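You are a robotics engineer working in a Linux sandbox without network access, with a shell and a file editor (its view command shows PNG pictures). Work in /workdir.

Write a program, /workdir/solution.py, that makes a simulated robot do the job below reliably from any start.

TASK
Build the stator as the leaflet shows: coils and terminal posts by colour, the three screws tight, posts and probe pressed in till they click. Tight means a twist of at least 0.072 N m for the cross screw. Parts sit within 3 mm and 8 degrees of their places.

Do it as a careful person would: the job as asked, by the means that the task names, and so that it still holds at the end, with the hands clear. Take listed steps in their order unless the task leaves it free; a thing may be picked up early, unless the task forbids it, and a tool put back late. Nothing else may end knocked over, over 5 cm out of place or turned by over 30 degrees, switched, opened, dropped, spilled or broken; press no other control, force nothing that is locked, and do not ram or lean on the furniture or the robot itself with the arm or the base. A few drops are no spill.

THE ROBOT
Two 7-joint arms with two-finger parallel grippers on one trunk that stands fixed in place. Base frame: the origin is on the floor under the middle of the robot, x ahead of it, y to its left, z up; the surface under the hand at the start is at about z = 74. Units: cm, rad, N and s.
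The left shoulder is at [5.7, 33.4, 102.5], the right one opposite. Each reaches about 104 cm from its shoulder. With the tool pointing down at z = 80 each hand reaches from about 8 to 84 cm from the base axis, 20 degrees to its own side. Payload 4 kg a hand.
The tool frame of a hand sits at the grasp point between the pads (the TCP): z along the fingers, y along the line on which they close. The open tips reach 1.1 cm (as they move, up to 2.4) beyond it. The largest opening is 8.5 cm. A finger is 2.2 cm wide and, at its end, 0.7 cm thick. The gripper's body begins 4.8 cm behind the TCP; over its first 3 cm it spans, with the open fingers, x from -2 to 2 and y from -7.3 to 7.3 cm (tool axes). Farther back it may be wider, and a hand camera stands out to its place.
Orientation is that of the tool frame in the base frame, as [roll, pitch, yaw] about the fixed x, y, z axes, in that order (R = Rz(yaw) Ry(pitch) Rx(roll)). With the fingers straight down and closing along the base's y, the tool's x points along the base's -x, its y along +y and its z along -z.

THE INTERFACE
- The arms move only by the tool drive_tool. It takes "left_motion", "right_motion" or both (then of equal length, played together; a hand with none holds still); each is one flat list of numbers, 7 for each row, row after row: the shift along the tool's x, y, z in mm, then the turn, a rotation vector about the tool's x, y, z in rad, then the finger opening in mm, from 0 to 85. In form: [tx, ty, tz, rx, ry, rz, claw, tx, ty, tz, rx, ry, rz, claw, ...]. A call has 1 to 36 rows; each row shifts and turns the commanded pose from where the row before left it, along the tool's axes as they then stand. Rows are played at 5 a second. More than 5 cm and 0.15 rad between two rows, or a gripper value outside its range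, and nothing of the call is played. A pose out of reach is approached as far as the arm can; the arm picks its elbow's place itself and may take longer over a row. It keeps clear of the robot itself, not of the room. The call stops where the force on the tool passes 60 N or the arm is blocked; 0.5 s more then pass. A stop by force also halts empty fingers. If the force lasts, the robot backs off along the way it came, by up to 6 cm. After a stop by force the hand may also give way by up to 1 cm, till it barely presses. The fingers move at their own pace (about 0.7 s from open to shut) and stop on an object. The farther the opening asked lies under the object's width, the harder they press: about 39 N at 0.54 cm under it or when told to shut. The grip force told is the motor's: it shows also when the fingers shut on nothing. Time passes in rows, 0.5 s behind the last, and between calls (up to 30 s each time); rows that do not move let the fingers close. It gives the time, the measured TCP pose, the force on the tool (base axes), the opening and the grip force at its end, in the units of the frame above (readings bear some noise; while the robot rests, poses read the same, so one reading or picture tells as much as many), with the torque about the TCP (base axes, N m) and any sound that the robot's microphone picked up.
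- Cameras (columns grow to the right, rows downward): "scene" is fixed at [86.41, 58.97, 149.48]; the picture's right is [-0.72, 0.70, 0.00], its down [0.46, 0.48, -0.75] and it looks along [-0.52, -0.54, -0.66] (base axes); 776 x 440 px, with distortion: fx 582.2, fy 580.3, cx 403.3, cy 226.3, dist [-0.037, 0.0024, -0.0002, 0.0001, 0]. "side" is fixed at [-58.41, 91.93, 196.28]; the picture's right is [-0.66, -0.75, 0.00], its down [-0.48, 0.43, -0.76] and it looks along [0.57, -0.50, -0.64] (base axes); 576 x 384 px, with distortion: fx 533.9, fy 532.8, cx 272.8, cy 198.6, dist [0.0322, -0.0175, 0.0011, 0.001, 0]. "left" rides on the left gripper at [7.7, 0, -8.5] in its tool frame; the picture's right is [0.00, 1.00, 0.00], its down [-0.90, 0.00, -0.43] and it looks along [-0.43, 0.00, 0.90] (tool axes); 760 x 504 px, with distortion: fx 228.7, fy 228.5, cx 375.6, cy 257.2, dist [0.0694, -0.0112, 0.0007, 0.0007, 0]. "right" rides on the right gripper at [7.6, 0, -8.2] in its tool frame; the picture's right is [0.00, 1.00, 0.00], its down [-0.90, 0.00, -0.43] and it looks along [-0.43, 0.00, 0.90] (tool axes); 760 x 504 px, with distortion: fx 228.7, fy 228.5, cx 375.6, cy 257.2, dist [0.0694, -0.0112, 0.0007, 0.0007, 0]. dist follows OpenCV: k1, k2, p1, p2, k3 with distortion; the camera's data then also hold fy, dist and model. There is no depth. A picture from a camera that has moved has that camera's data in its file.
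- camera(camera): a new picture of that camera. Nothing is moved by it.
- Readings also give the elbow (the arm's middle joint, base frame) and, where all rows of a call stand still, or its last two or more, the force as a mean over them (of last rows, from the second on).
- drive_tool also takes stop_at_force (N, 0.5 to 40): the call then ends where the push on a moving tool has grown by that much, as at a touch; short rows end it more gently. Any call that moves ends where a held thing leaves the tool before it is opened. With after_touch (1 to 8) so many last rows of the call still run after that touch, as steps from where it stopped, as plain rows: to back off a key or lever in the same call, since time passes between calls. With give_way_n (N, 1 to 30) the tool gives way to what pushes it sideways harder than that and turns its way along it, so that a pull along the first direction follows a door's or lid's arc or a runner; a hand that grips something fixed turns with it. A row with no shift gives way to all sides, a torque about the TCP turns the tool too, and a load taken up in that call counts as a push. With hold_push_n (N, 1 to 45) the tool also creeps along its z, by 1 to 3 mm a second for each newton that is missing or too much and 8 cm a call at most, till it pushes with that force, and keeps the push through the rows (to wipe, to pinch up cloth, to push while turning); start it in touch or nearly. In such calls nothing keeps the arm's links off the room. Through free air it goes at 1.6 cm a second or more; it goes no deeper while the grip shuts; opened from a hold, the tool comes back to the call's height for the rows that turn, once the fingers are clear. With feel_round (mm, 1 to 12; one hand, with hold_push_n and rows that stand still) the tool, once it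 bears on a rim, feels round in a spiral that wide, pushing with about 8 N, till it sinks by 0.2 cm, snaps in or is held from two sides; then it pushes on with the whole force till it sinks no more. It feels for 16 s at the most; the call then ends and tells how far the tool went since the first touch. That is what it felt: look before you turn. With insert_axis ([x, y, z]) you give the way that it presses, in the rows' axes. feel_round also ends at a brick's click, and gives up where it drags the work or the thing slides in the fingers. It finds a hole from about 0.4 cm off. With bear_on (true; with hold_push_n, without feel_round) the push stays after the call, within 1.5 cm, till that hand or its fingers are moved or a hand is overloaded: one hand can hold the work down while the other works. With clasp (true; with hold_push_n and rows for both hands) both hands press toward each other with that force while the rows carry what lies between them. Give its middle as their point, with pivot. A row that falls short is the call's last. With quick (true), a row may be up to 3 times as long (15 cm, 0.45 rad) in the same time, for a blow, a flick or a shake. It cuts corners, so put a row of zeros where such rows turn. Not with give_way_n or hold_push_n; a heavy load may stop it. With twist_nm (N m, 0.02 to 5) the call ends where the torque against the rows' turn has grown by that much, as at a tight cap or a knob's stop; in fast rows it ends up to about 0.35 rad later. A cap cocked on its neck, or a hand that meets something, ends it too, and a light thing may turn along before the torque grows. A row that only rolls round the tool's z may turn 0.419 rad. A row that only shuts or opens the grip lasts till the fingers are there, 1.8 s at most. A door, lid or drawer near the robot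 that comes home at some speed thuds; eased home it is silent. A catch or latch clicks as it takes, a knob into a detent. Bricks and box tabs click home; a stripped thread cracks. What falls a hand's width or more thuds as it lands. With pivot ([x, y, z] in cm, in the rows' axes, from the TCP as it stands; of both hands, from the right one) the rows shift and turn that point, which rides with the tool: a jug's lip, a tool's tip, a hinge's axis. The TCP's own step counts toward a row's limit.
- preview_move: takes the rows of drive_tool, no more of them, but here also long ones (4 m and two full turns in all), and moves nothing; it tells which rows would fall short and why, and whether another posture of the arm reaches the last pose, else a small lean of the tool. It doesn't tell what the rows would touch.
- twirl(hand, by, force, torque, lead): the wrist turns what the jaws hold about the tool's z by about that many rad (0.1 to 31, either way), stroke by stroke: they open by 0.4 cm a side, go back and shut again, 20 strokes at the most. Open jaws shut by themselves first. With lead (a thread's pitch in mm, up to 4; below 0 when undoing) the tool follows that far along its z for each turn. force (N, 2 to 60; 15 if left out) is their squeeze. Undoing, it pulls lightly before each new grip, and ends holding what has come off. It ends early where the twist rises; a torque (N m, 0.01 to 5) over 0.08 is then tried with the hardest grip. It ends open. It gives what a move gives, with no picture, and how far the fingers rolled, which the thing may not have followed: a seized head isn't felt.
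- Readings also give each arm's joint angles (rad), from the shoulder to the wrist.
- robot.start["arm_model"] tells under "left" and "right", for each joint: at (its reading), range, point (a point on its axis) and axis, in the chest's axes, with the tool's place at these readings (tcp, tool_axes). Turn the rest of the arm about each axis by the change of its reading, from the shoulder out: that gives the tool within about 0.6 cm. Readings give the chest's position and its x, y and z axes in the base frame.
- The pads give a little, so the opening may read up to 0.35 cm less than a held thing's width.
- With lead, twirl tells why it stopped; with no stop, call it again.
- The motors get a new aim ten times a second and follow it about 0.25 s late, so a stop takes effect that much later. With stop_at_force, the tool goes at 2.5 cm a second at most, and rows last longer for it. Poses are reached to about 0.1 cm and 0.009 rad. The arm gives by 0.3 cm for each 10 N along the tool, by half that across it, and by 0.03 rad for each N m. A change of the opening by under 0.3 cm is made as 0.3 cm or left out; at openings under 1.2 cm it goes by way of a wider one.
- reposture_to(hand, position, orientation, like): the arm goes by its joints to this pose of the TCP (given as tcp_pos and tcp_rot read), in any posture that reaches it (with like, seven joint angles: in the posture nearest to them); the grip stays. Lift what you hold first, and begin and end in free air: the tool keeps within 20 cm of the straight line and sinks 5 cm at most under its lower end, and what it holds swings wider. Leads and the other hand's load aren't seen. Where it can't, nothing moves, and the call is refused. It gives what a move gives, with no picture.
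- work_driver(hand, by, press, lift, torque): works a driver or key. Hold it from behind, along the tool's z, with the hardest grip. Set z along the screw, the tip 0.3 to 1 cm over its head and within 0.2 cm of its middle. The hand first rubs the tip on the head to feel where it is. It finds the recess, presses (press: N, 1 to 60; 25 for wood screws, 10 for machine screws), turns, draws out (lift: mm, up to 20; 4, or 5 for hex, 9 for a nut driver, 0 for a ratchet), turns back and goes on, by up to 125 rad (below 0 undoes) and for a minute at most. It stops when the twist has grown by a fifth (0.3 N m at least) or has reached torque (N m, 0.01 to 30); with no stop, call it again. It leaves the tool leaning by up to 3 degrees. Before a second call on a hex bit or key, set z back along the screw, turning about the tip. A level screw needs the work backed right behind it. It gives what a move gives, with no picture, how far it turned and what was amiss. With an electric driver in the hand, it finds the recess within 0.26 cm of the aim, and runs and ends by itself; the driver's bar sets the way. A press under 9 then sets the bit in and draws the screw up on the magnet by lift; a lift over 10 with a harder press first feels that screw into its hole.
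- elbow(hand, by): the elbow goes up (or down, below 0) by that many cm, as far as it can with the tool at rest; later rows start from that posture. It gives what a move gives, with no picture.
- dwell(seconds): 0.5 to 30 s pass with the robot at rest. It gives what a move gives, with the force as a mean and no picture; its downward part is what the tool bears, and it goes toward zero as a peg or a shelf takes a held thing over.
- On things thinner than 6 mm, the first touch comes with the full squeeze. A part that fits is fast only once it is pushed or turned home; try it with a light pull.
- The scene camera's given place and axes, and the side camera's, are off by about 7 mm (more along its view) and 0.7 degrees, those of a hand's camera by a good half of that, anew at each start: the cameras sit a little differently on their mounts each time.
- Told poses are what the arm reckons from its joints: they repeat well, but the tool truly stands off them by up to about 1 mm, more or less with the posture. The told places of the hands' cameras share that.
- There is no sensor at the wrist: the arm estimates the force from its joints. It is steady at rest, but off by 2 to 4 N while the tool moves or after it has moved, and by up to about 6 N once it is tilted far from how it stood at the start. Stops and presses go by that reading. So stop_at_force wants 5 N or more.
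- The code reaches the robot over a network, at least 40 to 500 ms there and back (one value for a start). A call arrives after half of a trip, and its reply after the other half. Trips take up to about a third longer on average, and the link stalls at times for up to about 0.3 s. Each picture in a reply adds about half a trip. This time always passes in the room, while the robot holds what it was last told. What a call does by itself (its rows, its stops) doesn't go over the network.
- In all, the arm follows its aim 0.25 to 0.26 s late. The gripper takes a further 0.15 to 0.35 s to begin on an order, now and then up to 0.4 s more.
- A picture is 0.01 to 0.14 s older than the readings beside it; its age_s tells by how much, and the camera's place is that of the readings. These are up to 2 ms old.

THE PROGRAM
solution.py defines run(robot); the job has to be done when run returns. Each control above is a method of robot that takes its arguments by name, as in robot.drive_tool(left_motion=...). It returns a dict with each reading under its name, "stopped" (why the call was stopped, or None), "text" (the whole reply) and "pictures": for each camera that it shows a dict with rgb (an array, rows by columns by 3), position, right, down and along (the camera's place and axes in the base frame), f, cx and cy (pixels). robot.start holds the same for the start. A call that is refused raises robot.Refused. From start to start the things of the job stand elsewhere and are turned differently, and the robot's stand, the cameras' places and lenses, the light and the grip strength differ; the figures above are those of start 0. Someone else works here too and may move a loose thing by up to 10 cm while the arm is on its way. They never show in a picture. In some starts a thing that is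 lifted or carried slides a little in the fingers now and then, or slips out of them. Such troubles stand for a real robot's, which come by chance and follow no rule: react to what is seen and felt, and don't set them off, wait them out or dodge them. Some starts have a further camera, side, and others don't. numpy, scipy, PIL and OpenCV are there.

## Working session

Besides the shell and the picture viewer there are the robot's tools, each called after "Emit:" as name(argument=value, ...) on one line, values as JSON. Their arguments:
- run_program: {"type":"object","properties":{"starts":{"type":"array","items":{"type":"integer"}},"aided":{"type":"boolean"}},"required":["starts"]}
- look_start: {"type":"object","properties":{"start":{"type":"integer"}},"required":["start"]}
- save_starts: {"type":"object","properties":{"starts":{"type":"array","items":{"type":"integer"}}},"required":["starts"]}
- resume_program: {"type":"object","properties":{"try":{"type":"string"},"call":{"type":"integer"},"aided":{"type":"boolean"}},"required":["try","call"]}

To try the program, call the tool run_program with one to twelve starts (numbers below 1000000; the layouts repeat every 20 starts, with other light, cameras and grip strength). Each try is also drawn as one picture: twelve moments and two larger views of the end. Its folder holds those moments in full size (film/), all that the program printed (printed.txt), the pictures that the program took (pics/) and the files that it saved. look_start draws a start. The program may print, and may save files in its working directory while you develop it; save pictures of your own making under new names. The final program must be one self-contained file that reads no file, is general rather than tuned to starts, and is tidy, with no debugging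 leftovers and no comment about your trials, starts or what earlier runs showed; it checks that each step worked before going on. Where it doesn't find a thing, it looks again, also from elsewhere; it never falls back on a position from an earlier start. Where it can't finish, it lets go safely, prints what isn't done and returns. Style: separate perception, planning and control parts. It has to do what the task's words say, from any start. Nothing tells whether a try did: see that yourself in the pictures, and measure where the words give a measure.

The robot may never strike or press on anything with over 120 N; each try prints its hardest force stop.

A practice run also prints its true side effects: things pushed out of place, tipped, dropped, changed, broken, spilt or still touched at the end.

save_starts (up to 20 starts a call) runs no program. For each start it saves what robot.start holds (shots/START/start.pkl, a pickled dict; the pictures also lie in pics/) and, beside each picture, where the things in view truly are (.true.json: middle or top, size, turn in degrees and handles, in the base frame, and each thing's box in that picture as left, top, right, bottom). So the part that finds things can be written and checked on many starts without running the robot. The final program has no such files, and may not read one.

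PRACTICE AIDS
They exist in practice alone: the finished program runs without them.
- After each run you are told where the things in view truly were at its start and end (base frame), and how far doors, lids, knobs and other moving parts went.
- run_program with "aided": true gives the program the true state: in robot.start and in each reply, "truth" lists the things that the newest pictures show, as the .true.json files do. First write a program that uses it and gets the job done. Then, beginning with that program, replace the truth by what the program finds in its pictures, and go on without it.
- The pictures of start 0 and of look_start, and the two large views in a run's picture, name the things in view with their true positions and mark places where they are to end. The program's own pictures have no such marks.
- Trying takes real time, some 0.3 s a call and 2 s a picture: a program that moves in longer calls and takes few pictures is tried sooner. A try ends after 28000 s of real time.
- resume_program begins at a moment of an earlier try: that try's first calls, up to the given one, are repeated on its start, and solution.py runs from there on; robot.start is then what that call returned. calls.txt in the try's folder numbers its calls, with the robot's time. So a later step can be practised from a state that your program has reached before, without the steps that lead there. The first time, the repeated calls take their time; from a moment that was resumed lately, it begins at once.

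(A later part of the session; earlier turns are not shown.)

```bash
cd /workdir && cat src/22_shapes.py src/24_scene.py
```

```text
# An outline gives the edges of a thing, in its own frame, as they show from an eye in that frame.

def faces_eye(edges, eye):
    """For the edges of a top face: whether the wall below them can be seen."""
    return (np.cross(edges.tangents, UP) * (eye - edges.points)).sum(1) > 0


def silhouette(edges, eye, depth):
    """A top face's edges, moved to the wall's foot where the wall shows."""
    return Edges(edges.points - depth * faces_eye(edges, eye)[:, None] * UP, edges.tangents, edges.contrasts)


def lit_top(edges, eye):
    """A coloured top face's edges; against its own wall it stands out only by being brighter."""
    return Edges(edges.points, edges.tangents,
                 np.where(faces_eye(edges, eye)[:, None], CONTRASTS["pale"], edges.contrasts))


def sector(material, inner, outer, height, first, last, count):
    return joined([arc(material, height * UP, outer, count, first, last),
                   arc(material, height * UP, inner, count, last, first),
                   line(material, polar(inner, first, height), polar(outer, first, height), 3),
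                   line(material, polar(outer, last, height), polar(inner, last, height), 3)])


def plate_outline(eye):
    """What shows of the housing at every stage."""
    edges = [arc("pale", PROBE_HOLE, 0.8, 16), arc("dark", PROBE_HOLE, 0.3, 8)]
    for quarter in range(4):
        ends = apply(turn(z=quarter * np.pi / 2), [[PLATE_HALF, -5, PLATE_TOP], [PLATE_HALF, 5, PLATE_TOP]])
        edges.append(silhouette(line("grey", *ends, 8), eye, PLATE_TOP))
    return joined(edges)


def housing_outline(eye):
    edges = [plate_outline(eye), arc("pale", 2.56 * UP, 1.8, 24)]
    for centre in polar(EAR_CIRCLE, EARS, PILLAR_TOP):
        edges += [arc("pale", centre, 0.7, 20), arc("dark", centre, 0.26, 10)]
    for colour, angles in POCKETS.items():
        for angle in angles:
            edges += [sector(colour, 4.67, 5.31, RIM_TOP, angle - rad(11.9), angle + rad(11.9), 3),
                      arc("pale", RIM_TOP * UP, 5.31, 6, angle + rad(14), angle + rad(46)),
                      arc("pale", RIM_TOP * UP, 4.67, 6, angle + rad(46), angle + rad(14))]
    return joined(edges)


def ring_outline(eye):
    top = RING_TOP * UP
    walls = [arc("dark", top, RING_INNER, 30, 2 * np.pi, 0)]
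    edges = []
    for angle in EARS:
        walls += [arc("dark", top, RING_OUTER, 5, angle + rad(a), angle + rad(a + 22)) for a in (16, 76)]
        walls.append(arc("dark", polar(EAR_CIRCLE, angle, RING_TOP), 0.8, 10, angle - 1.4, angle + 1.4))
    for colour, angle in SOCKETS.items():
        centre = polar(SOCKET_CIRCLE, angle, SOCKET_TOP)
        edges += [lit_top(arc(colour, centre, 0.755, 18), eye), arc("dark", centre, 0.267, 10)]
    for centre in polar(PIN_CIRCLE, np.arange(6) * np.pi / 3, RING_TOP + 0.02):
        edges.append(arc("copper", centre, 0.52, 12))
    return joined(edges + [silhouette(joined(walls), eye, RING_TOP)])


def coil_outline(colour):
    edges = joined([sector(colour, 3.89, COIL_OUTER, COIL_TOP, -rad(26.6), rad(26.6), 14),
                    sector(colour, COIL_INNER, 2.35, 4.95, -rad(24.5), rad(24.5), 8)])
    return lambda eye: lit_top(edges, eye)


def peg_outline(peg):
    def outline(eye):
        sight = unit(peg.middle - eye)
        side = unit(np.cross(sight, UP))
        lengthwise = np.cross(side, sight)
        parts = []
        for index, (first, last, radius, material) in enumerate(peg.sections):
            count = int(2 + 6 * (last - first))
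            across = np.arctan2(side[1], side[0])
            sense = np.sign(np.cross(UP, side) @ lengthwise) * np.pi
            edges = joined([line(material, radius * side + first * UP, radius * side + last * UP, count),
                            line(material, last * UP - radius * side, first * UP - radius * side, count),
                            arc(material, last * UP, radius, int(3 + 10 * radius), across, across + sense),
                            arc(material, first * UP, radius, int(3 + 10 * radius), across + sense,
                                across + 2 * sense)])
            keep = np.ones(len(edges.points), bool)
            for other, (low, high, wide, stuff) in enumerate(peg.sections):
                if other != index and ((other - index) * sight[2] < 0 or stuff == material):
                    half = np.sqrt(np.maximum(wide ** 2 - (edges.points @ side) ** 2, 0))
                    place, bulge = edges.points @ lengthwise, half * abs(sight[2]) + 0.03
                    keep &= ~((half > 0.05) & (place > low * lengthwise[2] - bulge)
                              & (place < high * lengthwise[2] + bulge))
            parts.append(edges[keep])
        return joined(parts)
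    return outline


def rack_outline(eye):
    corners = np.array([(1, 1, 0), (-1, 1, 0), (-1, -1, 0), (1, -1, 0)]) * [RACK_LENGTH / 2, RACK_WIDTH / 2, 0]
    corners[:, 2] = RACK_TOP
    sides = [line("pale", corners[k], corners[k + 1], 16) for k in (0, 2)]
    return joined(sides + [arc("dark", hole, 0.22, 8) for hole in RACK_HOLES])


def leaflet_outline(eye):
    corners = on_leaflet((0, 0.5), (1, -1))[[2, 0, 1, 3]]
    return joined([line("grey", corners[k], corners[k + 1], count) for k, count in enumerate((8, 20, 8))])


def pads_outline(gap):
    tip, half = fingertip(gap), gap / 2 + 0.03
    corners = [((1.1, half + 0.12, tip - 0.373), (1.1, half + 0.55, tip - 0.373), 4),
               ((1.1, half + 0.637, tip - 0.6), (1.1, half + 0.637, tip - 1.15), 5),
               ((-0.6, half, tip), (0.6, half, tip), 6),
               ((-1.11, half, tip - 3.5), (-1.11, half, tip - 0.8), 14)]
    mirror = np.array([1, -1, 1])
    edges = joined([line("dark", last, first, count) for first, last, count in corners]
                   + [line("dark", mirror * first, mirror * last, count) for first, last, count in corners])
    return lambda eye: edges


def grid(xs, ys, z):
    return np.array([(x, y, z) for x in xs for y in ys], float)


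def circle(radius, count, z):
    return polar(radius, np.arange(count) * 2 * np.pi / count, z)


def around(centres, radius, count=4):
    return (np.reshape(centres, (-1, 1, 3)) + circle(radius, count, 0)).reshape(-1, 3)


def housing_pattern(empty):
    tops = np.r_[polar(EAR_CIRCLE, EARS, PILLAR_TOP), [PROBE_HOLE]]
    marks = [("pale", around(top, 0.48)) for top in tops]
    marks += [("grey", polar(8.4, rad([45, 135, 315]), PLATE_TOP)), ("not pale", around(tops, 1.1))]
    if not empty:
        return Pattern("pale", tops[:3], marks + [("not pale", tops), ("not bench", circle(6.6, 12, 1.2))], 90)
    for colour, angles in POCKETS.items():
        marks += [(colour, polar(5.0, angle + rad([-6, 0, 6]), RIM_TOP)) for angle in angles]
    return Pattern("blue", polar(5.0, POCKETS["blue"], RIM_TOP), marks, 72)


def ring_pattern():
    marks = [(colour, around(polar(SOCKET_CIRCLE, angle, SOCKET_TOP), 0.5)) for colour, angle in SOCKETS.items()]
    marks += [("dark", polar(PIN_CIRCLE, rad([30, 150, 270]), RING_TOP)),
              ("dark", polar(5.6, EARS, RING_TOP)),
              ("copper", around(circle(PIN_CIRCLE, 6, RING_TOP), 0.38))]
    return Pattern("blue", polar(SOCKET_CIRCLE, SOCKETS["blue"], SOCKET_TOP)[None], marks, 72)


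def coil_pattern(colour):
    fan = rad(np.linspace(-22, 22, 5))
    beside = np.r_[polar(4.3, rad([-38, 38]), COIL_TOP), polar(2.2, rad([-50, 50]), 4.95),
                   polar(5.6, fan[::2], COIL_TOP), polar(1.0, fan[2:3], 4.95)]
    marks = [(colour, polar(4.26, fan[:2], COIL_TOP)), (colour, polar(4.26, fan[3:], COIL_TOP)),
             (colour, polar(2.2, fan, 4.95)), ("not " + colour, beside),
             ("copper", polar(3.1, fan[1:4], 4.7)), ("not bench", polar(3.3, 0, np.array([1.0, 2.5, 4.0])))]
    return Pattern(colour, polar(4.26, 0, COIL_TOP)[None], marks)


def lying(peg):
    """A lying peg's pose in a frame on the bench below its middle, with x towards its head."""
    height = peg.radius - np.sin(peg.lean) * (peg.shoulder - peg.length / 2)
    return shift(z=height) @ turn(y=np.pi / 2 - peg.lean) @ shift(z=-peg.length / 2)


def peg_pattern(peg):
    marks, beside = [], []
    for first, last, radius, material in peg.sections:
        lengths = first + (last - first) * np.array([0.2, 0.5, 0.8])
        marks.append((material, [(0, y * radius, z) for z in lengths for y in (-0.5, 0, 0.5)]))
        beside += [(0, y * (radius + 0.35), lengths[1]) for y in (-1, 1)]
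    main = max(peg.sections, key=lambda section: (section[1] - section[0]) * section[2])[3]
    marks += [("bench", beside), ("bench", [(0, 0, -0.55), (0, 0, peg.length + 0.7)]), ("not " + main, beside)]
    marks = [(material, apply(lying(peg), points)) for material, points in marks]
    anchor = next(points.mean(0) for material, points in marks if material == main)
    return Pattern(main, anchor[None], marks, 24)


def driver_pattern():
    def strip(heights, sides):
        return apply(lying(DRIVER), [(0, y, z) for z in heights for y in sides])

    marks = [("yellow", strip((10.2, 11.2), (-0.7, 0, 0.7))), ("dark", strip((13.2, 15, 17), (-0.9, 0, 0.9))),
             ("yellow", strip((19.0,), (-0.9, 0, 0.9))), ("bench", strip((1, 4, 7), (-1.0, 1.0))),
             ("not dark", strip((10.7, 15), (-2.6, 2.6))), ("not bench", strip((0.7, 3, 5, 7), (0,)))]
    return Pattern("yellow", marks[0][1].mean(0)[None], marks, 60)


def rack_pattern():
    lengths = np.linspace(-1, 1, 9) * (RACK_LENGTH / 2 - 0.6)
    marks = [("pale", grid(half, (-1.1, 1.1), RACK_TOP)) for half in (lengths[:2], lengths[2:7], lengths[7:])]
    marks += [("bench", grid(lengths, (y,), 0.6)) for y in (-2.9, 2.9)]
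    marks += [("not pale", grid((x,), (-1, 0, 1), 0.6)) for x in (-14.6, 14.6)]
    return Pattern("pale", np.array([[0, 0, RACK_TOP]]), marks, 60)


def on_leaflet(ups, sides):
    """Points on the leaflet's face: a share of the way up, and a share of the way to either side."""
    return np.array([LEAFLET_FOOT + up * (LEAFLET_TOP - LEAFLET_FOOT) + [0, side * LEAFLET_WIDTH / 2, 0]
                     for up in ups for side in sides])


def leaflet_pattern():
    across = np.linspace(-0.9, 0.9, 7)
    marks = [("pale", on_leaflet((0.04,), across)), ("bench", on_leaflet((0,), across) - [1.3, 0, 0])]
    for side in (-1, 1):
        marks += [("pale", on_leaflet((0.05, 0.2, 0.4), (0.94 * side,))),
                  ("bench", on_leaflet((0.02, 0.06), (1.08 * side,)))]
    return Pattern("pale", marks[0][1], marks)


@dataclass(eq=False)
class Kind:
    """A sort of thing: how many there are, how it looks and what room it takes, in its own frame.

    Rest is its pose in the frame of its pattern, which lies on the bench. Balls cover it when carried.
    """
    name: str
    count: int
    pattern: Pattern
    outline: object
    solids: list
    balls: np.ndarray = None
    middle: tuple = (0, 0, 0)
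    rest: np.ndarray = None
    peg: Peg = None


def coil_kind(colour):
    fan = rad(np.linspace(-27, 27, 4))
    outline = np.r_[polar(COIL_OUTER + 0.05, fan), polar(COIL_INNER, fan[[3, 0]])]
    return Kind(colour + " coil", 2, coil_pattern(colour), coil_outline(colour),
                [solid(outline, 0, COIL_TOP), drum(polar(PIN_CIRCLE, 0), 0.15, 0, PIN_TOP)],
                np.array([(3.4, y, z, 1.5) for y in (-0.8, 0.8) for z in (1.2, 4.0)]), COIL_MIDDLE, np.eye(4))


def ring_kind():
    solids = [drum(0, RING_OUTER, 0, RING_TOP)] + [drum(ear, 0.8, 0, RING_TOP) for ear in polar(EAR_CIRCLE, EARS)]
    solids += [drum(polar(SOCKET_CIRCLE, angle), 0.76, 0, SOCKET_TOP) for angle in SOCKETS.values()]
    return Kind("ring", 1, ring_pattern(), ring_outline, solids,
                np.c_[circle(5.8, 12, 0.9), np.full(12, 1.1)], rest=np.eye(4))


def peg_kind(peg, count=1, pattern=None):
    balls = [(0, 0, z, radius) for low, high, radius, _ in peg.sections
             for z in np.linspace(low, high, int(high - low) // 2 + 3)[1:-1]]
    return Kind(peg.name, count, pattern or peg_pattern(peg), peg_outline(peg),
                [drum(0, radius, low, high) for low, high, radius, _ in peg.sections],
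                np.array(balls), peg.middle, lying(peg), peg)


HOUSING = Kind("housing", 1, housing_pattern(True), housing_outline,
               [box((-PLATE_HALF, -PLATE_HALF, 0), (PLATE_HALF, PLATE_HALF, PLATE_TOP)), drum(0, 5.3, 0, RIM_TOP),
                drum(PROBE_HOLE, 0.8, 0, PROBE_HOLE[2])]
               + [drum(ear, 0.7, 0, PILLAR_TOP) for ear in polar(EAR_CIRCLE, EARS)], rest=np.eye(4))
RACK = Kind("rack", 1, rack_pattern(), rack_outline,
            [box((-RACK_LENGTH / 2, -RACK_WIDTH / 2, 0), (RACK_LENGTH / 2, RACK_WIDTH / 2, RACK_TOP)),
             box((-13.9, -RACK_WIDTH / 2, 0), (13.9, RACK_WIDTH / 2, 0.6))], rest=np.eye(4))
LEAFLET = Kind("leaflet", 1, leaflet_pattern(), leaflet_outline,
               placed(turn(x=np.pi / 2), [solid([(-9.9, 0), (9.9, 0), (5.9, 26.8), (5.2, 26.8)], -21.2, 21.2)]))
COILS = {colour: coil_kind(colour) for colour in POCKETS}
RING = ring_kind()
SCREWS = peg_kind(SCREW, 3)
SCREWDRIVER = peg_kind(DRIVER, pattern=driver_pattern())
TERMINALS = {colour: peg_kind(peg) for colour, peg in POSTS.items()}
SENSOR = peg_kind(PROBE)
BIG_TO_SMALL = [HOUSING, RACK, RING, SCREWDRIVER, *COILS.values(), SENSOR, *TERMINALS.values(), SCREWS]


@dataclass(eq=False)
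class Thing:
    """A thing that was seen: how well it matched, from how far, and in how many views."""
    kind: Kind
    pose: np.ndarray
    score: float = 1.0
    range: float = 0.0
    views: int = 1

    @property
    def middle(self):
        return apply(self.pose, self.kind.middle)

    @property
    def solids(self):
        return placed(self.pose, self.kind.solids)

    @property
    def stands(self):
        return self.pose[2, 2] > 0.8


def settled(views, kind, pose):
    """Fits a thing that rests on the bench to views. A thin shaft needs several beginnings."""
    pivot = shift(*apply(pose, kind.middle))
    poses = [pose]
    if kind is SCREWDRIVER:
        poses += [about(apply(pose, DRIVER.waist * UP), turn(z=yaw)) @ pose for yaw in rad([-4, -2, 2, 4])]
    return best_of(fit(views, kind.outline, first, [0.4, 0.4, 0.04, 0, 0, 0.12], pivot=pivot) for first in poses)


def best_of(fits):
    return max(fits, key=lambda result: result.share)


def in_fingers(views, kind, tool, pose, play):
    """Fits a held part, given and found in the tool frame. It may have slid or tipped between the pads."""
    grip = tool @ shift(z=fingertip(views[0].gap) - 0.5)
    firm = fit(views, kind.outline, tool @ pose, play, (3, 2, 1.5), grip)
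    if firm.share < 0.75:
        slid = best_of(fit(views, kind.outline, grip @ shift(x, 0, z) @ turn(y=tip) @ inverse(grip) @ tool @ pose,
                           [0.3, 0.04, 0.3, 0.015, 0.1, 0.015], (6, 4, 3, 2, 1.5), grip)
                       for x, z, tip in ((0, 0, 0), (0.4, 0, 0), (-0.4, 0, 0), (0, 0.5, 0), (0, 0, 0.15), (0, 0, -0.15)))
        if slid.share > firm.share + 0.12:
            firm = slid
    return Fit(inverse(tool) @ firm.pose, firm.share, firm.sureness)


def calibrate_colours(views):
    """Sets a camera's white balance so that the bench, which fills most of these views, looks as usual."""
    colours = []
    for view in views:
        spots = grid(np.arange(32, 75), view.eye[1] + np.arange(-30, 31), BENCH)
        colours.append(view.sample(view.rgb, view.project(spots[view.sees(spots, 0.5)])))
    colours = np.concatenate(colours) + 1.0
    gains = np.array(BENCH_COLOUR) / np.median(colours / colours[:, 1:2], 0)
    views[0].mount.gains = np.clip(gains, 0.65, 1.5).astype(np.float32)
    for view in views:
        view.maps.clear()


def calibrate_by_pads(views):
    """Finds where a hand's camera sits from where the finger pads show."""
    sightings = [(view, pads_outline(view.gap), lambda six, v=view: inverse(v.told @ step(six)) @ v.tool, False)
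                 for view in views]
    tries = [refine(sightings, [0.6, 0.6, 1.0, 0, 0, 0], (8, 5, 3, 2, 1.5), (x, y, z, 0, 0, 0))
             for x, y, z in itertools.product((0, -0.45, 0.45), (-0.25, 0.25), (0, -1, 1))]
    views[0].mount.error = max(tries, key=lambda result: result[1])[0]


def calibrate_by_housing(views, housing):
    """Finds how a hand's camera sits and where the housing is, from views at several yaws."""
    mount, sightings = views[0].mount, []
    for view in views:
        def seen(numbers, view=view):
            return inverse(view.told @ step(numbers[:6]))

        sightings += [(view, housing_outline, lambda n, seen=seen: seen(n) @ housing @ step(n[6:]), True),
                      (view, pads_outline(view.gap), lambda n, seen=seen, v=view: seen(n) @ v.tool, False)]
    spreads = [0.6, 0.6, 1.0, 0.01, 0.01, 0.01, 0.5, 0.5, 0.5, 0.003, 0.003, 0.05]
    numbers, share, _ = refine(sightings, spreads, (6, 4, 3, 2, 2, 1.5, 1.5), np.r_[mount.error, np.zeros(6)])
    if share < 0.45:
        raise Setback("the housing doesn't look as it should")
    mount.error = numbers[:6]
    pose = housing @ step(numbers[6:])
    return upright(*pose[:3, 3], yaw_of(pose))


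class Scene:
    """What is known of the bench: the loose things, and what has been fitted into the housing."""

    CELLS = np.stack(np.meshgrid(np.arange(10.0, 105), np.arange(-85.0, 86), indexing="ij"), -1)

    def __init__(self):
        self.bench = BENCH
        self.things, self.fitted, self.carried = [], [], []
        self.bare = np.zeros(self.CELLS.shape[:2], bool)

    def wanted(self, kind):
        """How many of a kind must still lie about."""
        return kind.count - sum(thing.kind is kind for thing in self.fitted + self.carried)

    def loose(self, kind):
        """The likeliest things of a kind, as many as are wanted at most."""
        things = [thing for thing in self.things if thing.kind is kind]
        return sorted(things, key=lambda thing: -thing.score - 0.04 * min(thing.views, 4))[:self.wanted(kind)]

    def missing(self, kinds):
        return [kind for kind in kinds if len(self.loose(kind)) < self.wanted(kind)]

    @property
    def housing(self):
        return self.loose(HOUSING)[0]

    def seated(self):
        """The fitted parts, in the base frame."""
        return [Thing(part.kind, self.housing.pose @ part.pose) for part in self.fitted]

    def solids(self, without=None, kinds=(LEAFLET, *BIG_TO_SMALL)):
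        """The room that things take; the fitted parts go with the housing."""
        things = [thing for kind in kinds for thing in self.loose(kind) if thing is not without]
        if any(thing.kind is HOUSING for thing in things):
            things += self.seated()
        return [planes for thing in things for planes in thing.solids]

    def unseen(self):
        """Room to keep out of: at first all of the bench, later either side, where other work may stand."""
        sides = self.CELLS[0, self.bare.sum(0) > 15, 1]
        top = self.bench + LEAFLET_TOP[2]
        if not len(sides):
            return [box((20, -200, 0), (200, 200, top))]
        return [box((20, -200, 0), (200, sides.min() - 12, top)), box((20, sides.max() + 12, 0), (200, 200, top))]

    def on_bench(self, spots, radius):
        """The share of bare bench around each spot."""
        cells = np.round(np.asarray(spots)[..., None, :2] + circle(radius, 12, 0)[:, :2] - self.CELLS[0, 0])
        inside = ((cells >= 0) & (cells < self.bare.shape)).all(-1)
        cells = np.clip(cells, 0, np.array(self.bare.shape) - 1).astype(int)
        return (self.bare[cells[..., 0], cells[..., 1]] & inside).mean(-1)

    def free_spots(self, radius):
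        """Places on the bench with bare room around them."""
        spots = self.CELLS[::2, ::2][self.bare[::2, ::2]]
        spots = np.c_[spots, np.full(len(spots), self.bench)]
        spots = spots[(self.on_bench(spots, radius + 1) > 0.8) & (self.on_bench(spots, radius / 2) > 0.8)]
        return spots[room_from(self.solids(), spots + 0.3 * UP) > radius]

    def note_bench(self, view):
        spots = np.concatenate([self.CELLS, np.full(self.bare.shape + (1,), self.bench)], -1)
        self.bare |= view.sees(spots, 0.3) & (view.shows("bench", view.project(spots)) > 0.6)

    def find_leaflet(self, views):
        places = np.array(list(itertools.product(np.arange(50, 112, 2.0), np.arange(-36, 37, 3.0),
                                                 rad(np.arange(-42, 43, 7.0)))))
        scores = agreement(views, LEAFLET.pattern, places, self.bench)
        score, (x, y, yaw) = max((climb(views, LEAFLET.pattern, places[k], self.bench, 1.5)
                                  for k in np.argsort(-scores)[:6]), key=lambda pair: pair[0])
        if score > 0.5:
            pose = upright(x, y, self.bench, yaw)
            pose = fit(views, leaflet_outline, pose, [1, 1, 0, 0, 0, 0.05], (8, 5, 3, 2)).pose
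            self.things = [thing for thing in self.things if thing.kind is not LEAFLET]
            self.things.append(Thing(LEAFLET, pose, score))

    def sight(self, view, kind, centre=None, within=np.inf):
        """The things of a kind that a view shows on the bench, but not on or behind bigger things."""
        bigger = BIG_TO_SMALL[:BIG_TO_SMALL.index(kind)] + [LEAFLET]
        if kind.peg is None or kind is SCREWDRIVER:
            bigger = [other for other in bigger if other is not RACK]
        others = self.solids(kinds=bigger) if kind is not HOUSING else []

        def allowed(spots):
            near = np.flatnonzero((distance(spots, view.eye) < 1.5 * (view.eye[2] - self.bench))
                                  & (distance(spots, spots if centre is None else centre) < within))
            near = near[self.on_bench(spots[near], 2 + kind.pattern.size / 2) > 0.3]
            return near[~crosses(others, view.eye, spots[near], 0.5 if kind is SCREWS else 0.15)]

        things = []
        for match, pose in search(view, kind.pattern, self.bench, allowed, 2 * self.wanted(kind) + 1):
            if match > 0.28:
                fitted = settled([view], kind, pose @ kind.rest)
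                things.append(Thing(kind, fitted.pose, (match + fitted.share) / 2))
        things = [thing for thing in things if thing.score > (0.7 if kind is SCREWS else 0.54)]
        if kind.peg and kind is not SCREWDRIVER:
            things += [thing for thing in self.in_rack(view, kind)
                       if centre is None or distance(thing.middle, centre) < within]
        for thing in things:
            thing.range = np.linalg.norm(thing.middle - view.eye)
        return things

    def in_rack(self, view, kind):
        """The pegs of a kind that stand in the rack. A screw shows by hiding its hole."""
        if not self.loose(RACK):
            return []
        holes = apply(self.loose(RACK)[0].pose, RACK_HOLES)
        ways = holes - view.eye
        seen = view.sees(holes, 0.5) & (np.linalg.norm(ways, axis=1) < np.minimum(50, -1.4 * ways[:, 2]))
        if kind is SCREWS:
            seen &= ~crosses(self.solids(kinds=(SENSOR, *TERMINALS.values())), view.eye, holes, 0.4)
            grey = view.image.min(2)
            dots = view.sample(grey, view.project(holes[:, None] + grid(*[np.linspace(-0.2, 0.2, 5)] * 2, 0)))
            white = np.median(view.sample(grey, view.project(holes[:, None] + circle(1.1, 8, 0))), 1)
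            depth = (1 - dots.min(1) / white) * np.linalg.norm(ways, axis=1)
            seen &= white > 140
            usual = np.percentile(depth[seen], 65) if seen.sum() >= 3 else 0
            scores = 0.9 - 0.55 * depth / usual if usual > 6 else np.zeros(len(holes))
        else:
            low, high, radius, colour = max(kind.peg.sections, key=lambda section: section[1] - section[0]
                                            if section[3] != "steel" else 0)
            body = np.concatenate([circle(0.8 * radius, 8, RACK_FLOOR - RACK_TOP + z)
                                   for z in np.linspace(low, high, 5)[1:-1]])
            share = {name: view.shows(name, view.project(holes[:, None] + body)).mean(1)
                     for name in (colour, "red", "blue")}
            scores = 0.9 * ramp(share[colour], 0, 0.3)
            if colour == "yellow":
                scores *= ramp(share["red"] + share["blue"], 0.15, 0.05)
        return [Thing(kind, shift(*hole[:2], self.bench + RACK_FLOOR), score)
                for hole, score in zip(holes[seen], scores[seen]) if score > 0.55]

    def merge(self, new):
        """Adds a sighting; of two at one place, the nearer and better one counts."""
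        for old in self.things:
            if old.kind is new.kind and distance(old.middle, new.middle) < 0.5 + 0.6 * new.kind.pattern.size:
                old.views += 1
                if new.score - 0.004 * new.range > old.score - 0.004 * old.range:
                    old.pose, old.score, old.range = new.pose, new.score, new.range
                return
        self.things.append(new)

    def take_in(self, views, kinds):
        """Looks for kinds of things in views."""
        for view in views:
            self.note_bench(view)
        for kind in (kind for kind in BIG_TO_SMALL if kind in kinds and self.wanted(kind)):
            for view in views:
                for thing in self.sight(view, kind):
                    self.merge(thing)
            if kind in (HOUSING, RACK):
                for thing in self.loose(kind):
                    thing.pose = fit(views, kind.outline, thing.pose, [0.5, 0.5, 0, 0, 0, 0.05], (4, 3, 2)).pose

    def check(self, view, thing):
        """Finds a thing again in a close view; it may have been moved. Forgets it if it isn't there."""
        rivals = [other.middle for other in self.loose(thing.kind) if other is not thing]
        found = [new for new in self.sight(view, thing.kind, thing.middle, 15)
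                 if all(distance(new.middle, rival) > 1.5 for rival in rivals)]
        if not found:
            self.things.remove(thing)
            return False
        best = max(found, key=lambda new: new.score - 0.01 * distance(new.middle, thing.middle))
        thing.pose, thing.score, thing.range, thing.views = best.pose, best.score, best.range, 4
        self.things = [other for other in self.things if other is thing or other.kind is not thing.kind
                       or distance(other.middle, thing.middle) > 1.5]
        return True

    def check_housing(self, view):
        """Corrects the housing's pose by a close view, and tells whether it showed as expected."""
        outline, hidden = self.stator()
        result = fit([view.behind(hidden)], outline, self.housing.pose, [0.3, 0.3, 0.06, 0, 0, 0.03])
        if result.share > 0.45:
            self.housing.pose = result.pose
        return result.share > 0.45

    def stator(self):
        """The outline of the housing as far as it is built, and the solids that hide parts of it."""
        rings = [part.pose for part in self.fitted if part.kind is RING]
        hidden = [planes for part in self.seated() if part.kind is not RING for planes in part.solids]
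        if not rings:
            return housing_outline, hidden
        return lambda eye: joined([plate_outline(eye), ring_outline(apply(inverse(rings[0]), eye)).moved(rings[0])]), hidden
```

```bash
cd /workdir && cat src/30_planning.py src/32_tasks.py
```

```text
# ======================================================================================
# Planning: what the arms can reach, what is in their way, and how to get there
# ======================================================================================

class Kinematics:
    """One arm's model. All methods work on many postures at once."""

    def __init__(self, model, chest):
        self.zero = np.array(model["at"])
        self.low, self.high = np.array(model["range"]).T + np.array([[0.1], [-0.1]])
        self.low[5] = 0.15
        self.points = apply(chest, model["point"])
        self.axes = unit(np.array(model["axis"]) @ chest[:3, :3].T)
        tool_axes = Rotation.from_matrix(np.array(model["tool_axes"]).T).as_matrix()
        self.tool = chest @ frame(tool_axes, model["tcp"])
        self.shoulder = self.points[1]
        self.column = np.array([[*(self.shoulder - depth * UP), 5.5] for depth in (0, 8, 16, 24)])

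    def forward(self, joints):
        """The joints' places and axes, and the tool's pose."""
        angles = np.atleast_2d(joints) - self.zero
        moved = np.tile(np.eye(4), (len(angles), 1, 1))
        points, axes = [], []
        for angle, point, axis in zip(angles.T, self.points, self.axes):
            points.append(moved[:, :3, :3] @ point + moved[:, :3, 3])
            axes.append(moved[:, :3, :3] @ axis)
            cross = np.cross(np.eye(3), axis)
            link = np.tile(np.eye(4), (len(angles), 1, 1))
            link[:, :3, :3] += (np.sin(angle)[:, None, None] * cross
                                + (1 - np.cos(angle))[:, None, None] * (cross @ cross))
            link[:, :3, 3] = point - link[:, :3, :3] @ point
            moved = moved @ link
        return np.stack(points, 1), np.stack(axes, 1), moved @ self.tool

    def solve(self, poses, seeds, rounds=30):
        """Postures near the seeds that reach the poses, and which of them do."""
        joints = np.clip(np.atleast_2d(seeds), self.low, self.high)
        poses = np.broadcast_to(poses, (len(joints), 4, 4))
        for count in range(rounds + 1):
            points, axes, tools = self.forward(joints)
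            twist = Rotation.from_matrix(poses[:, :3, :3] @ tools[:, :3, :3].transpose(0, 2, 1))
            error = np.c_[(poses[:, :3, 3] - tools[:, :3, 3]) / 30, twist.as_rotvec()]
            if count == rounds:
                return joints, np.linalg.norm(error, axis=1) < 0.002
            columns = np.concatenate([np.cross(axes, tools[:, None, :3, 3] - points) / 30, axes], 2)
            jacobian = columns.transpose(0, 2, 1)
            damping = 1e-4 + 0.05 * (error ** 2).sum(1)
            pseudo = columns @ np.linalg.inv(jacobian @ columns + damping[:, None, None] * np.eye(6))
            ease = -0.3 * self.strain(joints)[1] * (count < rounds - 8)
            change = ease + (pseudo @ (error - (jacobian @ ease[..., None])[..., 0])[..., None])[..., 0]
            change /= np.maximum(1, np.abs(change).max(1, keepdims=True) / 0.5)
            joints = np.clip(joints + change, self.low, self.high)

    def carry(self, places, seeds):
        """Postures that bring the tool to places with the wrist left as in the seeds, and which do."""
        joints, moving = np.array(seeds), [0, 1, 3]
        for _ in range(12):
            points, axes, tools = self.forward(joints)
            error = places - tools[:, :3, 3]
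            columns = np.cross(axes, tools[:, None, :3, 3] - points)[:, moving]
            system = columns @ columns.transpose(0, 2, 1) + 30 * np.eye(3)
            joints[:, moving] += np.clip(np.linalg.solve(system, columns @ error[..., None])[..., 0], -0.3, 0.3)
            joints = np.clip(joints, self.low, self.high)
        return joints, np.linalg.norm(error, axis=1) < 4

    def strain(self, joints):
        """How far the elbow is swung out and joints crowd their limits; also the gradient."""
        over = np.maximum(joints - self.high + 0.35, 0) - np.maximum(self.low + 0.35 - joints, 0)
        swing = joints * [0, 0, 1, 0, 0, 0, 0]
        return (2 * over ** 2 + 0.25 * swing ** 2).sum(-1), 4 * over + 0.5 * swing

    def seeds(self, pose):
        """Elbow-up postures that face the pose, with the wrist turned various ways."""
        wrist = apply(pose, [0, 0, -31]) - self.points[0]
        heading = np.clip(np.arctan2(wrist[1], wrist[0]) * np.sign(self.axes[0, 2]), -2, 2)
        rolls = (0,) if pose[2, 2] < -0.8 else (-1.7, 1.7)
        return np.array([[heading, 0.7, 0, 1.5, roll, 1.1, spin] for roll in rolls for spin in (-2, 0, 2)])

    def links(self, joints):
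        """Balls (x, y, z, radius) along the upper arm and forearm."""
        points = self.forward(joints)[0]
        centres = np.stack([points[:, a] + t * (points[:, b] - points[:, a])
                            for a, b in ((1, 3), (3, 5)) for t in np.linspace(0.2, 1, 5)], 1)
        return np.concatenate([centres, np.full(centres.shape[:2] + (1,), 5.5)], 2)


def hand_balls(gap):
    """Balls (x, y, z, radius) that cover the hand and wrist, in the tool frame."""
    tip, half, skin = fingertip(gap), gap / 2, PAD_THICKNESS / 2
    finger = [(x, half + skin, tip - z, skin)
              for x in np.linspace(-1, 1, 4) * (PAD_HALF_WIDTH - skin) for z in (skin, 1.0, 1.7, 2.4)]
    finger += [(0, half + 0.8, tip - 3.9, 1.3), (0, half + 1.5, tip - 5.4, 1.7),
               (0, 3.3 + gap / 4, -5.5, 2.0), (0, 4.0 + gap / 7, -8.0, 2.0), (0, 1.6, -7.0, 2.3),
               (7.8, 1.2, -9.0, 2.6)]
    wrist = [(0, 0, z, 4.8) for z in (-12, -16, -20, -25, -30)] + [(6, 0, -17, 3.5), (4.5, 0, -10.5, 2.4)]
    return np.r_[finger, np.array(finger) * [1, -1, 1, 1], wrist]


def place_balls(poses, balls):
    poses = np.reshape(poses, (-1, 4, 4))
    centres = balls[:, :3] @ poses[:, :3, :3].transpose(0, 2, 1) + poses[:, None, :3, 3]
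    return np.concatenate([centres, np.broadcast_to(balls[:, 3:], centres.shape[:2] + (1,))], 2)


class Surroundings:
    """What an arm has to keep clear of: the bench, convex solids and the other arm's balls."""

    def __init__(self, bench, solids, balls):
        self.bench, self.solids, self.balls = bench, solids, balls

    def with_balls(self, balls):
        return Surroundings(self.bench, self.solids, np.r_[self.balls, balls])

    def clearance(self, balls):
        """The least room that each set of balls has."""
        centres, radii = balls[..., :3], balls[..., 3]
        room = room_from(self.solids, centres)
        if len(self.balls):
            squares = ((centres ** 2).sum(-1)[..., None] - 2 * centres @ self.balls[:, :3].T
                       + (self.balls[:, :3] ** 2).sum(-1))
            room = np.minimum(room, (np.sqrt(np.maximum(squares, 0)) - self.balls[:, 3]).min(-1))
        above = centres[..., 2] - self.bench + np.where(radii < 0.5, 1.0, 0.0)
        return (np.minimum(room, above) - radii).min(-1)


class Planner:
    """Finds postures and routes for one arm, as it stands, in given surroundings."""

    def __init__(self, kinematics, joints, surroundings):
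        self.kinematics, self.joints, self.surroundings = kinematics, joints, surroundings

    def hand_room(self, poses, gap):
        return self.surroundings.clearance(place_balls(poses, hand_balls(gap)))

    def postures(self, poses):
        """The easiest posture for each pose and its cost, which is infinite out of reach."""
        arm = self.kinematics
        best, costs = np.tile(self.joints, (len(poses), 1)), np.full(len(poses), np.inf)
        near = [k for k, pose in enumerate(poses)
                if np.linalg.norm(apply(pose, [0, 0, -31]) - arm.shoulder) < 74.5]
        if not near:
            return best, costs
        seeds = [np.r_[arm.seeds(poses[k]), [self.joints]] for k in near]
        owners = np.repeat(near, [len(group) for group in seeds])
        joints, reached = arm.solve(np.array(poses)[owners], np.concatenate(seeds))
        reached &= (self.surroundings.clearance(arm.links(joints)) > 1) & (np.abs(joints[:, 2]) < 1.6)
        cost = arm.strain(joints)[0] + 0.04 * np.abs(joints - self.joints).sum(1)
        for owner, posture, value in zip(owners[reached], joints[reached], cost[reached]):
            if value < costs[owner]:
                best[owner], costs[owner] = posture, value
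        return best, costs

    def stroke_costs(self, strokes):
        """Postures and costs for strokes: lists of poses, passed in line from the first on."""
        if not len(strokes):
            return np.zeros((0, 7)), np.zeros(0)
        strokes = np.array(strokes)
        postures, costs = self.postures(strokes[:, 0])
        alive = np.flatnonzero(np.isfinite(costs))
        joints = postures[alive]
        for poses in strokes[alive, 1:].transpose(1, 0, 2, 3) if len(alive) else ():
            joints, reached = self.kinematics.solve(poses, joints, 14)
            costs[alive] += np.where(reached, self.kinematics.strain(joints)[0], np.inf)
        return postures, costs

    def descents(self, tools, gaps, height):
        """Postures at a height above tool poses, and what it costs to go down from there."""
        room = np.array([self.hand_room(tool, gap)[0] for tool, gap in zip(tools, gaps)])
        postures, costs = np.tile(self.joints, (len(tools), 1)), np.full(len(tools), np.inf)
        free = np.flatnonzero(room > 0.03)
        postures[free], costs[free] = self.stroke_costs([[raised(tools[k], height), tools[k]] for k in free])
        return postures, costs + 0.8 * ramp(room, 1.2, 0)

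    def way_is_clear(self, joints, tools, balls, margin):
        """Whether a way keeps its margin, or at least as much room as there is at its ends."""
        room = self.surroundings.clearance(np.concatenate(
            [place_balls(tools, balls), self.kinematics.links(joints)], 1))
        gone = [np.linalg.norm(tools[:, :3, 3] - end[:3, 3], axis=1) for end in tools[[0, -1]]]
        wanted = np.minimum(room[0] + 0.2 * gone[0], room[-1] + 0.2 * gone[1]) - 0.2
        return bool((room >= np.minimum(margin, wanted)).all())

    def hop_is_clear(self, first, last, balls, margin):
        """Whether the arm may go by its joints from one posture to another."""
        count = int(8 + 12 * np.abs(last - first).max())
        joints = np.linspace(first, last, count)
        tools = self.kinematics.forward(joints)[2]
        path = tools[:, :3, 3]
        return (np.linalg.norm(path - np.linspace(path[0], path[-1], count), axis=1).max() < 16
                and path[:, 2].min() > path[[0, -1], 2].min() - 3.5
                and self.way_is_clear(joints, tools, balls, margin))

    def glide_end(self, first, last, balls, margin=1.5):
        """The posture in which a straight move of the tool ends, or None if it can't be made."""
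        length, angle = apart(first, last)
        tools, joints = [first] + between(first, last, int(max(length / 2.5, angle / 0.15)) + 1), [self.joints]
        for tool in tools[1:]:
            posture, reached = self.kinematics.solve(tool, joints[-1], 8)
            if not reached[0]:
                return None
            joints.append(posture[0])
        return joints[-1] if self.way_is_clear(np.array(joints), np.array(tools), balls, margin) else None

    def waypoints(self, goal, balls, margin):
        """Free postures between the present one and the goal, higher up or to the side."""
        arm = self.kinematics
        ends = arm.forward([self.joints, goal])[2][:, :3, 3]
        outward = np.array([0, np.sign(arm.shoulder[1]), 0])
        places, seeds = [], []
        for t in np.linspace(0, 1, 7):
            place = ends[0] + t * (ends[1] - ends[0])
            back = unit((arm.shoulder - place) * [1, 1, 0])
            for lift, draw, side in ((6, 0, 0), (13, 0, 0), (8, 8, 0), (10, 0, 16), (22, 0, 0), (22, 14, 0),
                                     (22, -12, 0)):
                places.append(place + lift * UP + draw * back + side * outward)
                seeds.append(self.joints + t * (goal - self.joints))
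        stops, reached = arm.carry(np.array(places), seeds)
        stops = stops[reached & (stops[:, 5] > 0.65)]
        return stops[self.surroundings.clearance(place_balls(arm.forward(stops)[2], balls)) > margin]

    def route(self, goal, balls, barred=(), margin=2.5):
        """Postures that lead to the goal posture by clear hops, or None."""
        nodes = np.r_[[self.joints, goal], self.waypoints(goal, balls, margin)]
        queue, done = [(0.0, (0,))], set()
        while queue:
            cost, path = heapq.heappop(queue)
            node = path[-1]
            if node in done:
                continue
            if len(path) > 1:
                hop = nodes[path[-2]], nodes[node]
                if any(np.allclose(hop, bar, atol=0.1) for bar in barred):
                    continue
                if not self.hop_is_clear(*hop, balls, margin):
                    continue
            if node == 1:
                return nodes[list(path[1:])]
            done.add(node)
            for other in set(range(1, len(nodes))) - done:
                heapq.heappush(queue, (cost + hop_time(nodes[node], nodes[other]), path + (other,)))
        return None


def hop_time(first, last):
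    return 1.1 + 2.8 * np.abs(last - first).max()


HOVER, BACK_OFF = 8.0, 5.0


@dataclass
class Grasp:
    """The tool's pose in a part's frame once shut on it, the part's width there, and the opening before.

    A low grasp has its fingertips so near the bench that they first feel for it.
    """
    tool: np.ndarray
    width: float
    opening: float
    cost: float = 0.0
    low: bool = False


def radial_grasps(angle, inner, outer, tips):
    """Grasps from above across a curved part, between two radii."""
    width = outer - inner
    return [Grasp(turn(z=angle) @ upright(inner + width / 2, 0, tips + fingertip(width), yaw) @ frame(DOWN),
                  width, width + 1.1) for yaw in (-np.pi / 2, np.pi / 2)]


COIL_GRASPS = radial_grasps(0, COIL_OUTER - COIL_WIDTH, COIL_OUTER, COIL_GRIP)
RING_GRASPS = [grasp for angle in rad([0, 68, 112, 180, 235, 305])
               for grasp in radial_grasps(angle, np.sqrt(RING_INNER ** 2 - PAD_HALF_WIDTH ** 2), RING_OUTER, 0.15)]


@dataclass
class Transfer:
    """A way to take a thing to one of several goals with one arm, and the postures above both ends."""
    cost: float
    arm: object
    thing: Thing
    grasp: Grasp
    first: np.ndarray
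    goal: int
    last: np.ndarray


def plan_transfer(arm, picker, placer, thing, grasps, goals):
    """The best transfer by an arm, given its planners for both ends, or None."""
    firsts, costs = picker.descents([thing.pose @ grasp.tool for grasp in grasps],
                                    [grasp.opening for grasp in grasps], HOVER)
    pairs = list(itertools.product(np.flatnonzero(np.isfinite(costs)), range(len(goals))))
    lasts, further = placer.descents([goals[j] @ grasps[k].tool for k, j in pairs],
                                     [grasps[k].width + 0.5 for k, _ in pairs], HOVER)
    return cheapest(Transfer(costs[k] + grasps[k].cost + more + 0.04 * np.abs(last - firsts[k]).sum(),
                             arm, thing, grasps[k], firsts[k], j, last)
                    for (k, j), last, more in zip(pairs, lasts, further))


def cheapest(plans):
    return min((plan for plan in plans if plan and np.isfinite(plan.cost)), key=lambda plan: plan.cost, default=None)


def viewpoints(planner, target, depth, count=12):
    """For each of so many yaws, the best (cost, pose, posture) to look down on a point from."""
    leans = np.array([0, 0.25, 0.5])
    poses = [leaned(upright(*target, yaw) @ frame(DOWN) @ shift(-4, 0, -depth), target, planner.kinematics.shoulder,
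                    lean) for yaw in np.arange(count) * 2 * np.pi / count for lean in leans]
    postures, costs = planner.postures(poses)
    costs = np.where(planner.hand_room(poses, 4.0) > 2.5, costs, np.inf).reshape(count, -1) + 2 * leans
    chosen = np.arange(count) * len(leans) + costs.argmin(1)
    return [(costs.flat[k], poses[k], postures[k]) for k in chosen]


def views_all_round(planner, target, depth):
    """Up to three viewpoints whose yaws differ widely, in the order of least turning."""
    points = viewpoints(planner, target, depth)
    triples = [[point for point in (points[(first + k * apart_by) % 12] for k in range(3)) if np.isfinite(point[0])]
               for first in range(12) for apart_by in (3, 4)]

    def cost(triple):
        rolls = [posture[6] for _, _, posture in triple]
        return sum(point[0] - 3 for point in triple) + 0.05 * (max(rolls, default=0) - min(rolls, default=0))

    return sorted(min(triples, key=cost), key=lambda point: -point[2][6] * np.sign(planner.joints[6]))


def low_grasps(thing, along_peg, width, shoulder, across=True):
    """Grasps of a lying peg with the fingertips down at the bench; the hand may lean for more reach."""
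    ground = thing.pose @ inverse(thing.kind.rest)
    centre = apply(ground, apply(thing.kind.rest, along_peg * UP) * [1, 0, 0])
    opening = width + 1.1
    corners = np.array([(x, y * (opening / 2 + PAD_THICKNESS), fingertip(width))
                        for x in (-PAD_HALF_WIDTH, PAD_HALF_WIDTH) for y in (-1, 1)])
    grasps = []
    for yaw, lean in itertools.product((0, np.pi), rad([0, 7, 14, 21])):
        tool = upright(*centre, yaw_of(ground) + yaw + (0 if across else np.pi / 2)) @ frame(DOWN)
        tool = leaned(tool @ shift(z=-fingertip(width)), centre + 0.4 * UP, shoulder, lean)
        tool = raised(tool, centre[2] + 0.08 - apply(tool, corners)[:, 2].min())
        grasps.append(Grasp(inverse(thing.pose) @ tool, width, opening, 6 * lean, True))
    return grasps


def waist_grasps(thing, shoulder):
    """Grasps of a lying peg that leave its head free for the other hand."""
    peg = thing.kind.peg
    width = peg.width(peg.waist - PAD_HALF_WIDTH, peg.waist + PAD_HALF_WIDTH)
    return low_grasps(thing, peg.waist, width, shoulder)


def head_grasp(peg, lean):
    """The grasp from beyond a peg's head. A leaning hand holds it nearer the pads' lower corner."""
    width = peg.width(peg.neck, peg.length)
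    tool = shift(z=peg.neck) @ turn(y=lean) @ frame(DOWN) @ shift(np.clip(2 * lean, -0.5, 0.5), 0, -fingertip(width))
    return Grasp(tool, width, width + 1.3, 5 * abs(lean))


def plan_upright(planner, pose, grasp, gap, height, count=12):
    """The best turn of an upright peg about its axis for a grasp, as (cost, pose, posture above it)."""
    poses = [pose @ turn(z=yaw) for yaw in np.arange(count) * 2 * np.pi / count]
    postures, costs = planner.descents([pose @ grasp.tool for pose in poses], [gap] * count, height)
    return costs.min(), poses[np.argmin(costs)], postures[np.argmin(costs)]


@dataclass
class Meeting:
    """Where a peg stands upright between a level hand at its waist and a hand at its head."""
    level_tool: np.ndarray
    level_posture: np.ndarray
    head_tool: np.ndarray
    head_posture: np.ndarray


def plan_meeting(level, above, kind, waist, head, spots):
    """Plans a handover over one of some (x, y, z, cost), given both arms' planners and grasps."""
    facing = turn(z=-np.arctan2(waist.tool[1, 2], waist.tool[0, 2]))
    height = (facing @ waist.tool)[2, 3]
    poses = np.array([upright(x, y, z - height, heading) for x, y, z, _ in spots
                      for heading in np.arange(16) * np.pi / 8])
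    tools, extra = poses @ facing @ waist.tool, np.repeat(np.array(spots)[:, 3], 16)
    roomy = np.flatnonzero((level.hand_room(tools, waist.opening) > 2.5)
                           & (level.surroundings.clearance(place_balls(poses, kind.balls)) > 2.5))
    postures, costs = level.stroke_costs([[tools[k], tools[k] @ shift(z=-BACK_OFF)] for k in roomy])
    costs += extra[roomy] + 0.6 * ramp(postures[:, 5], 0.9, 0.3)
    for index in np.argsort(costs)[:np.isfinite(costs).sum()][:12]:
        tool, posture = tools[roomy[index]], postures[index]
        balls = np.r_[level.kinematics.links(posture)[0], place_balls(tool, hand_balls(waist.width))[0]]
        beside = Planner(above.kinematics, above.joints, above.surroundings.with_balls(balls))
        heads = [poses[roomy[index]] @ turn(z=side * np.pi / 2) @ head.tool for side in (-1, 1)]
        others, more = beside.descents(heads, [head.opening] * 2, BACK_OFF)
        if np.isfinite(more.min()):
            return Meeting(tool, posture, heads[np.argmin(more)], others[np.argmin(more)])
    return None
```

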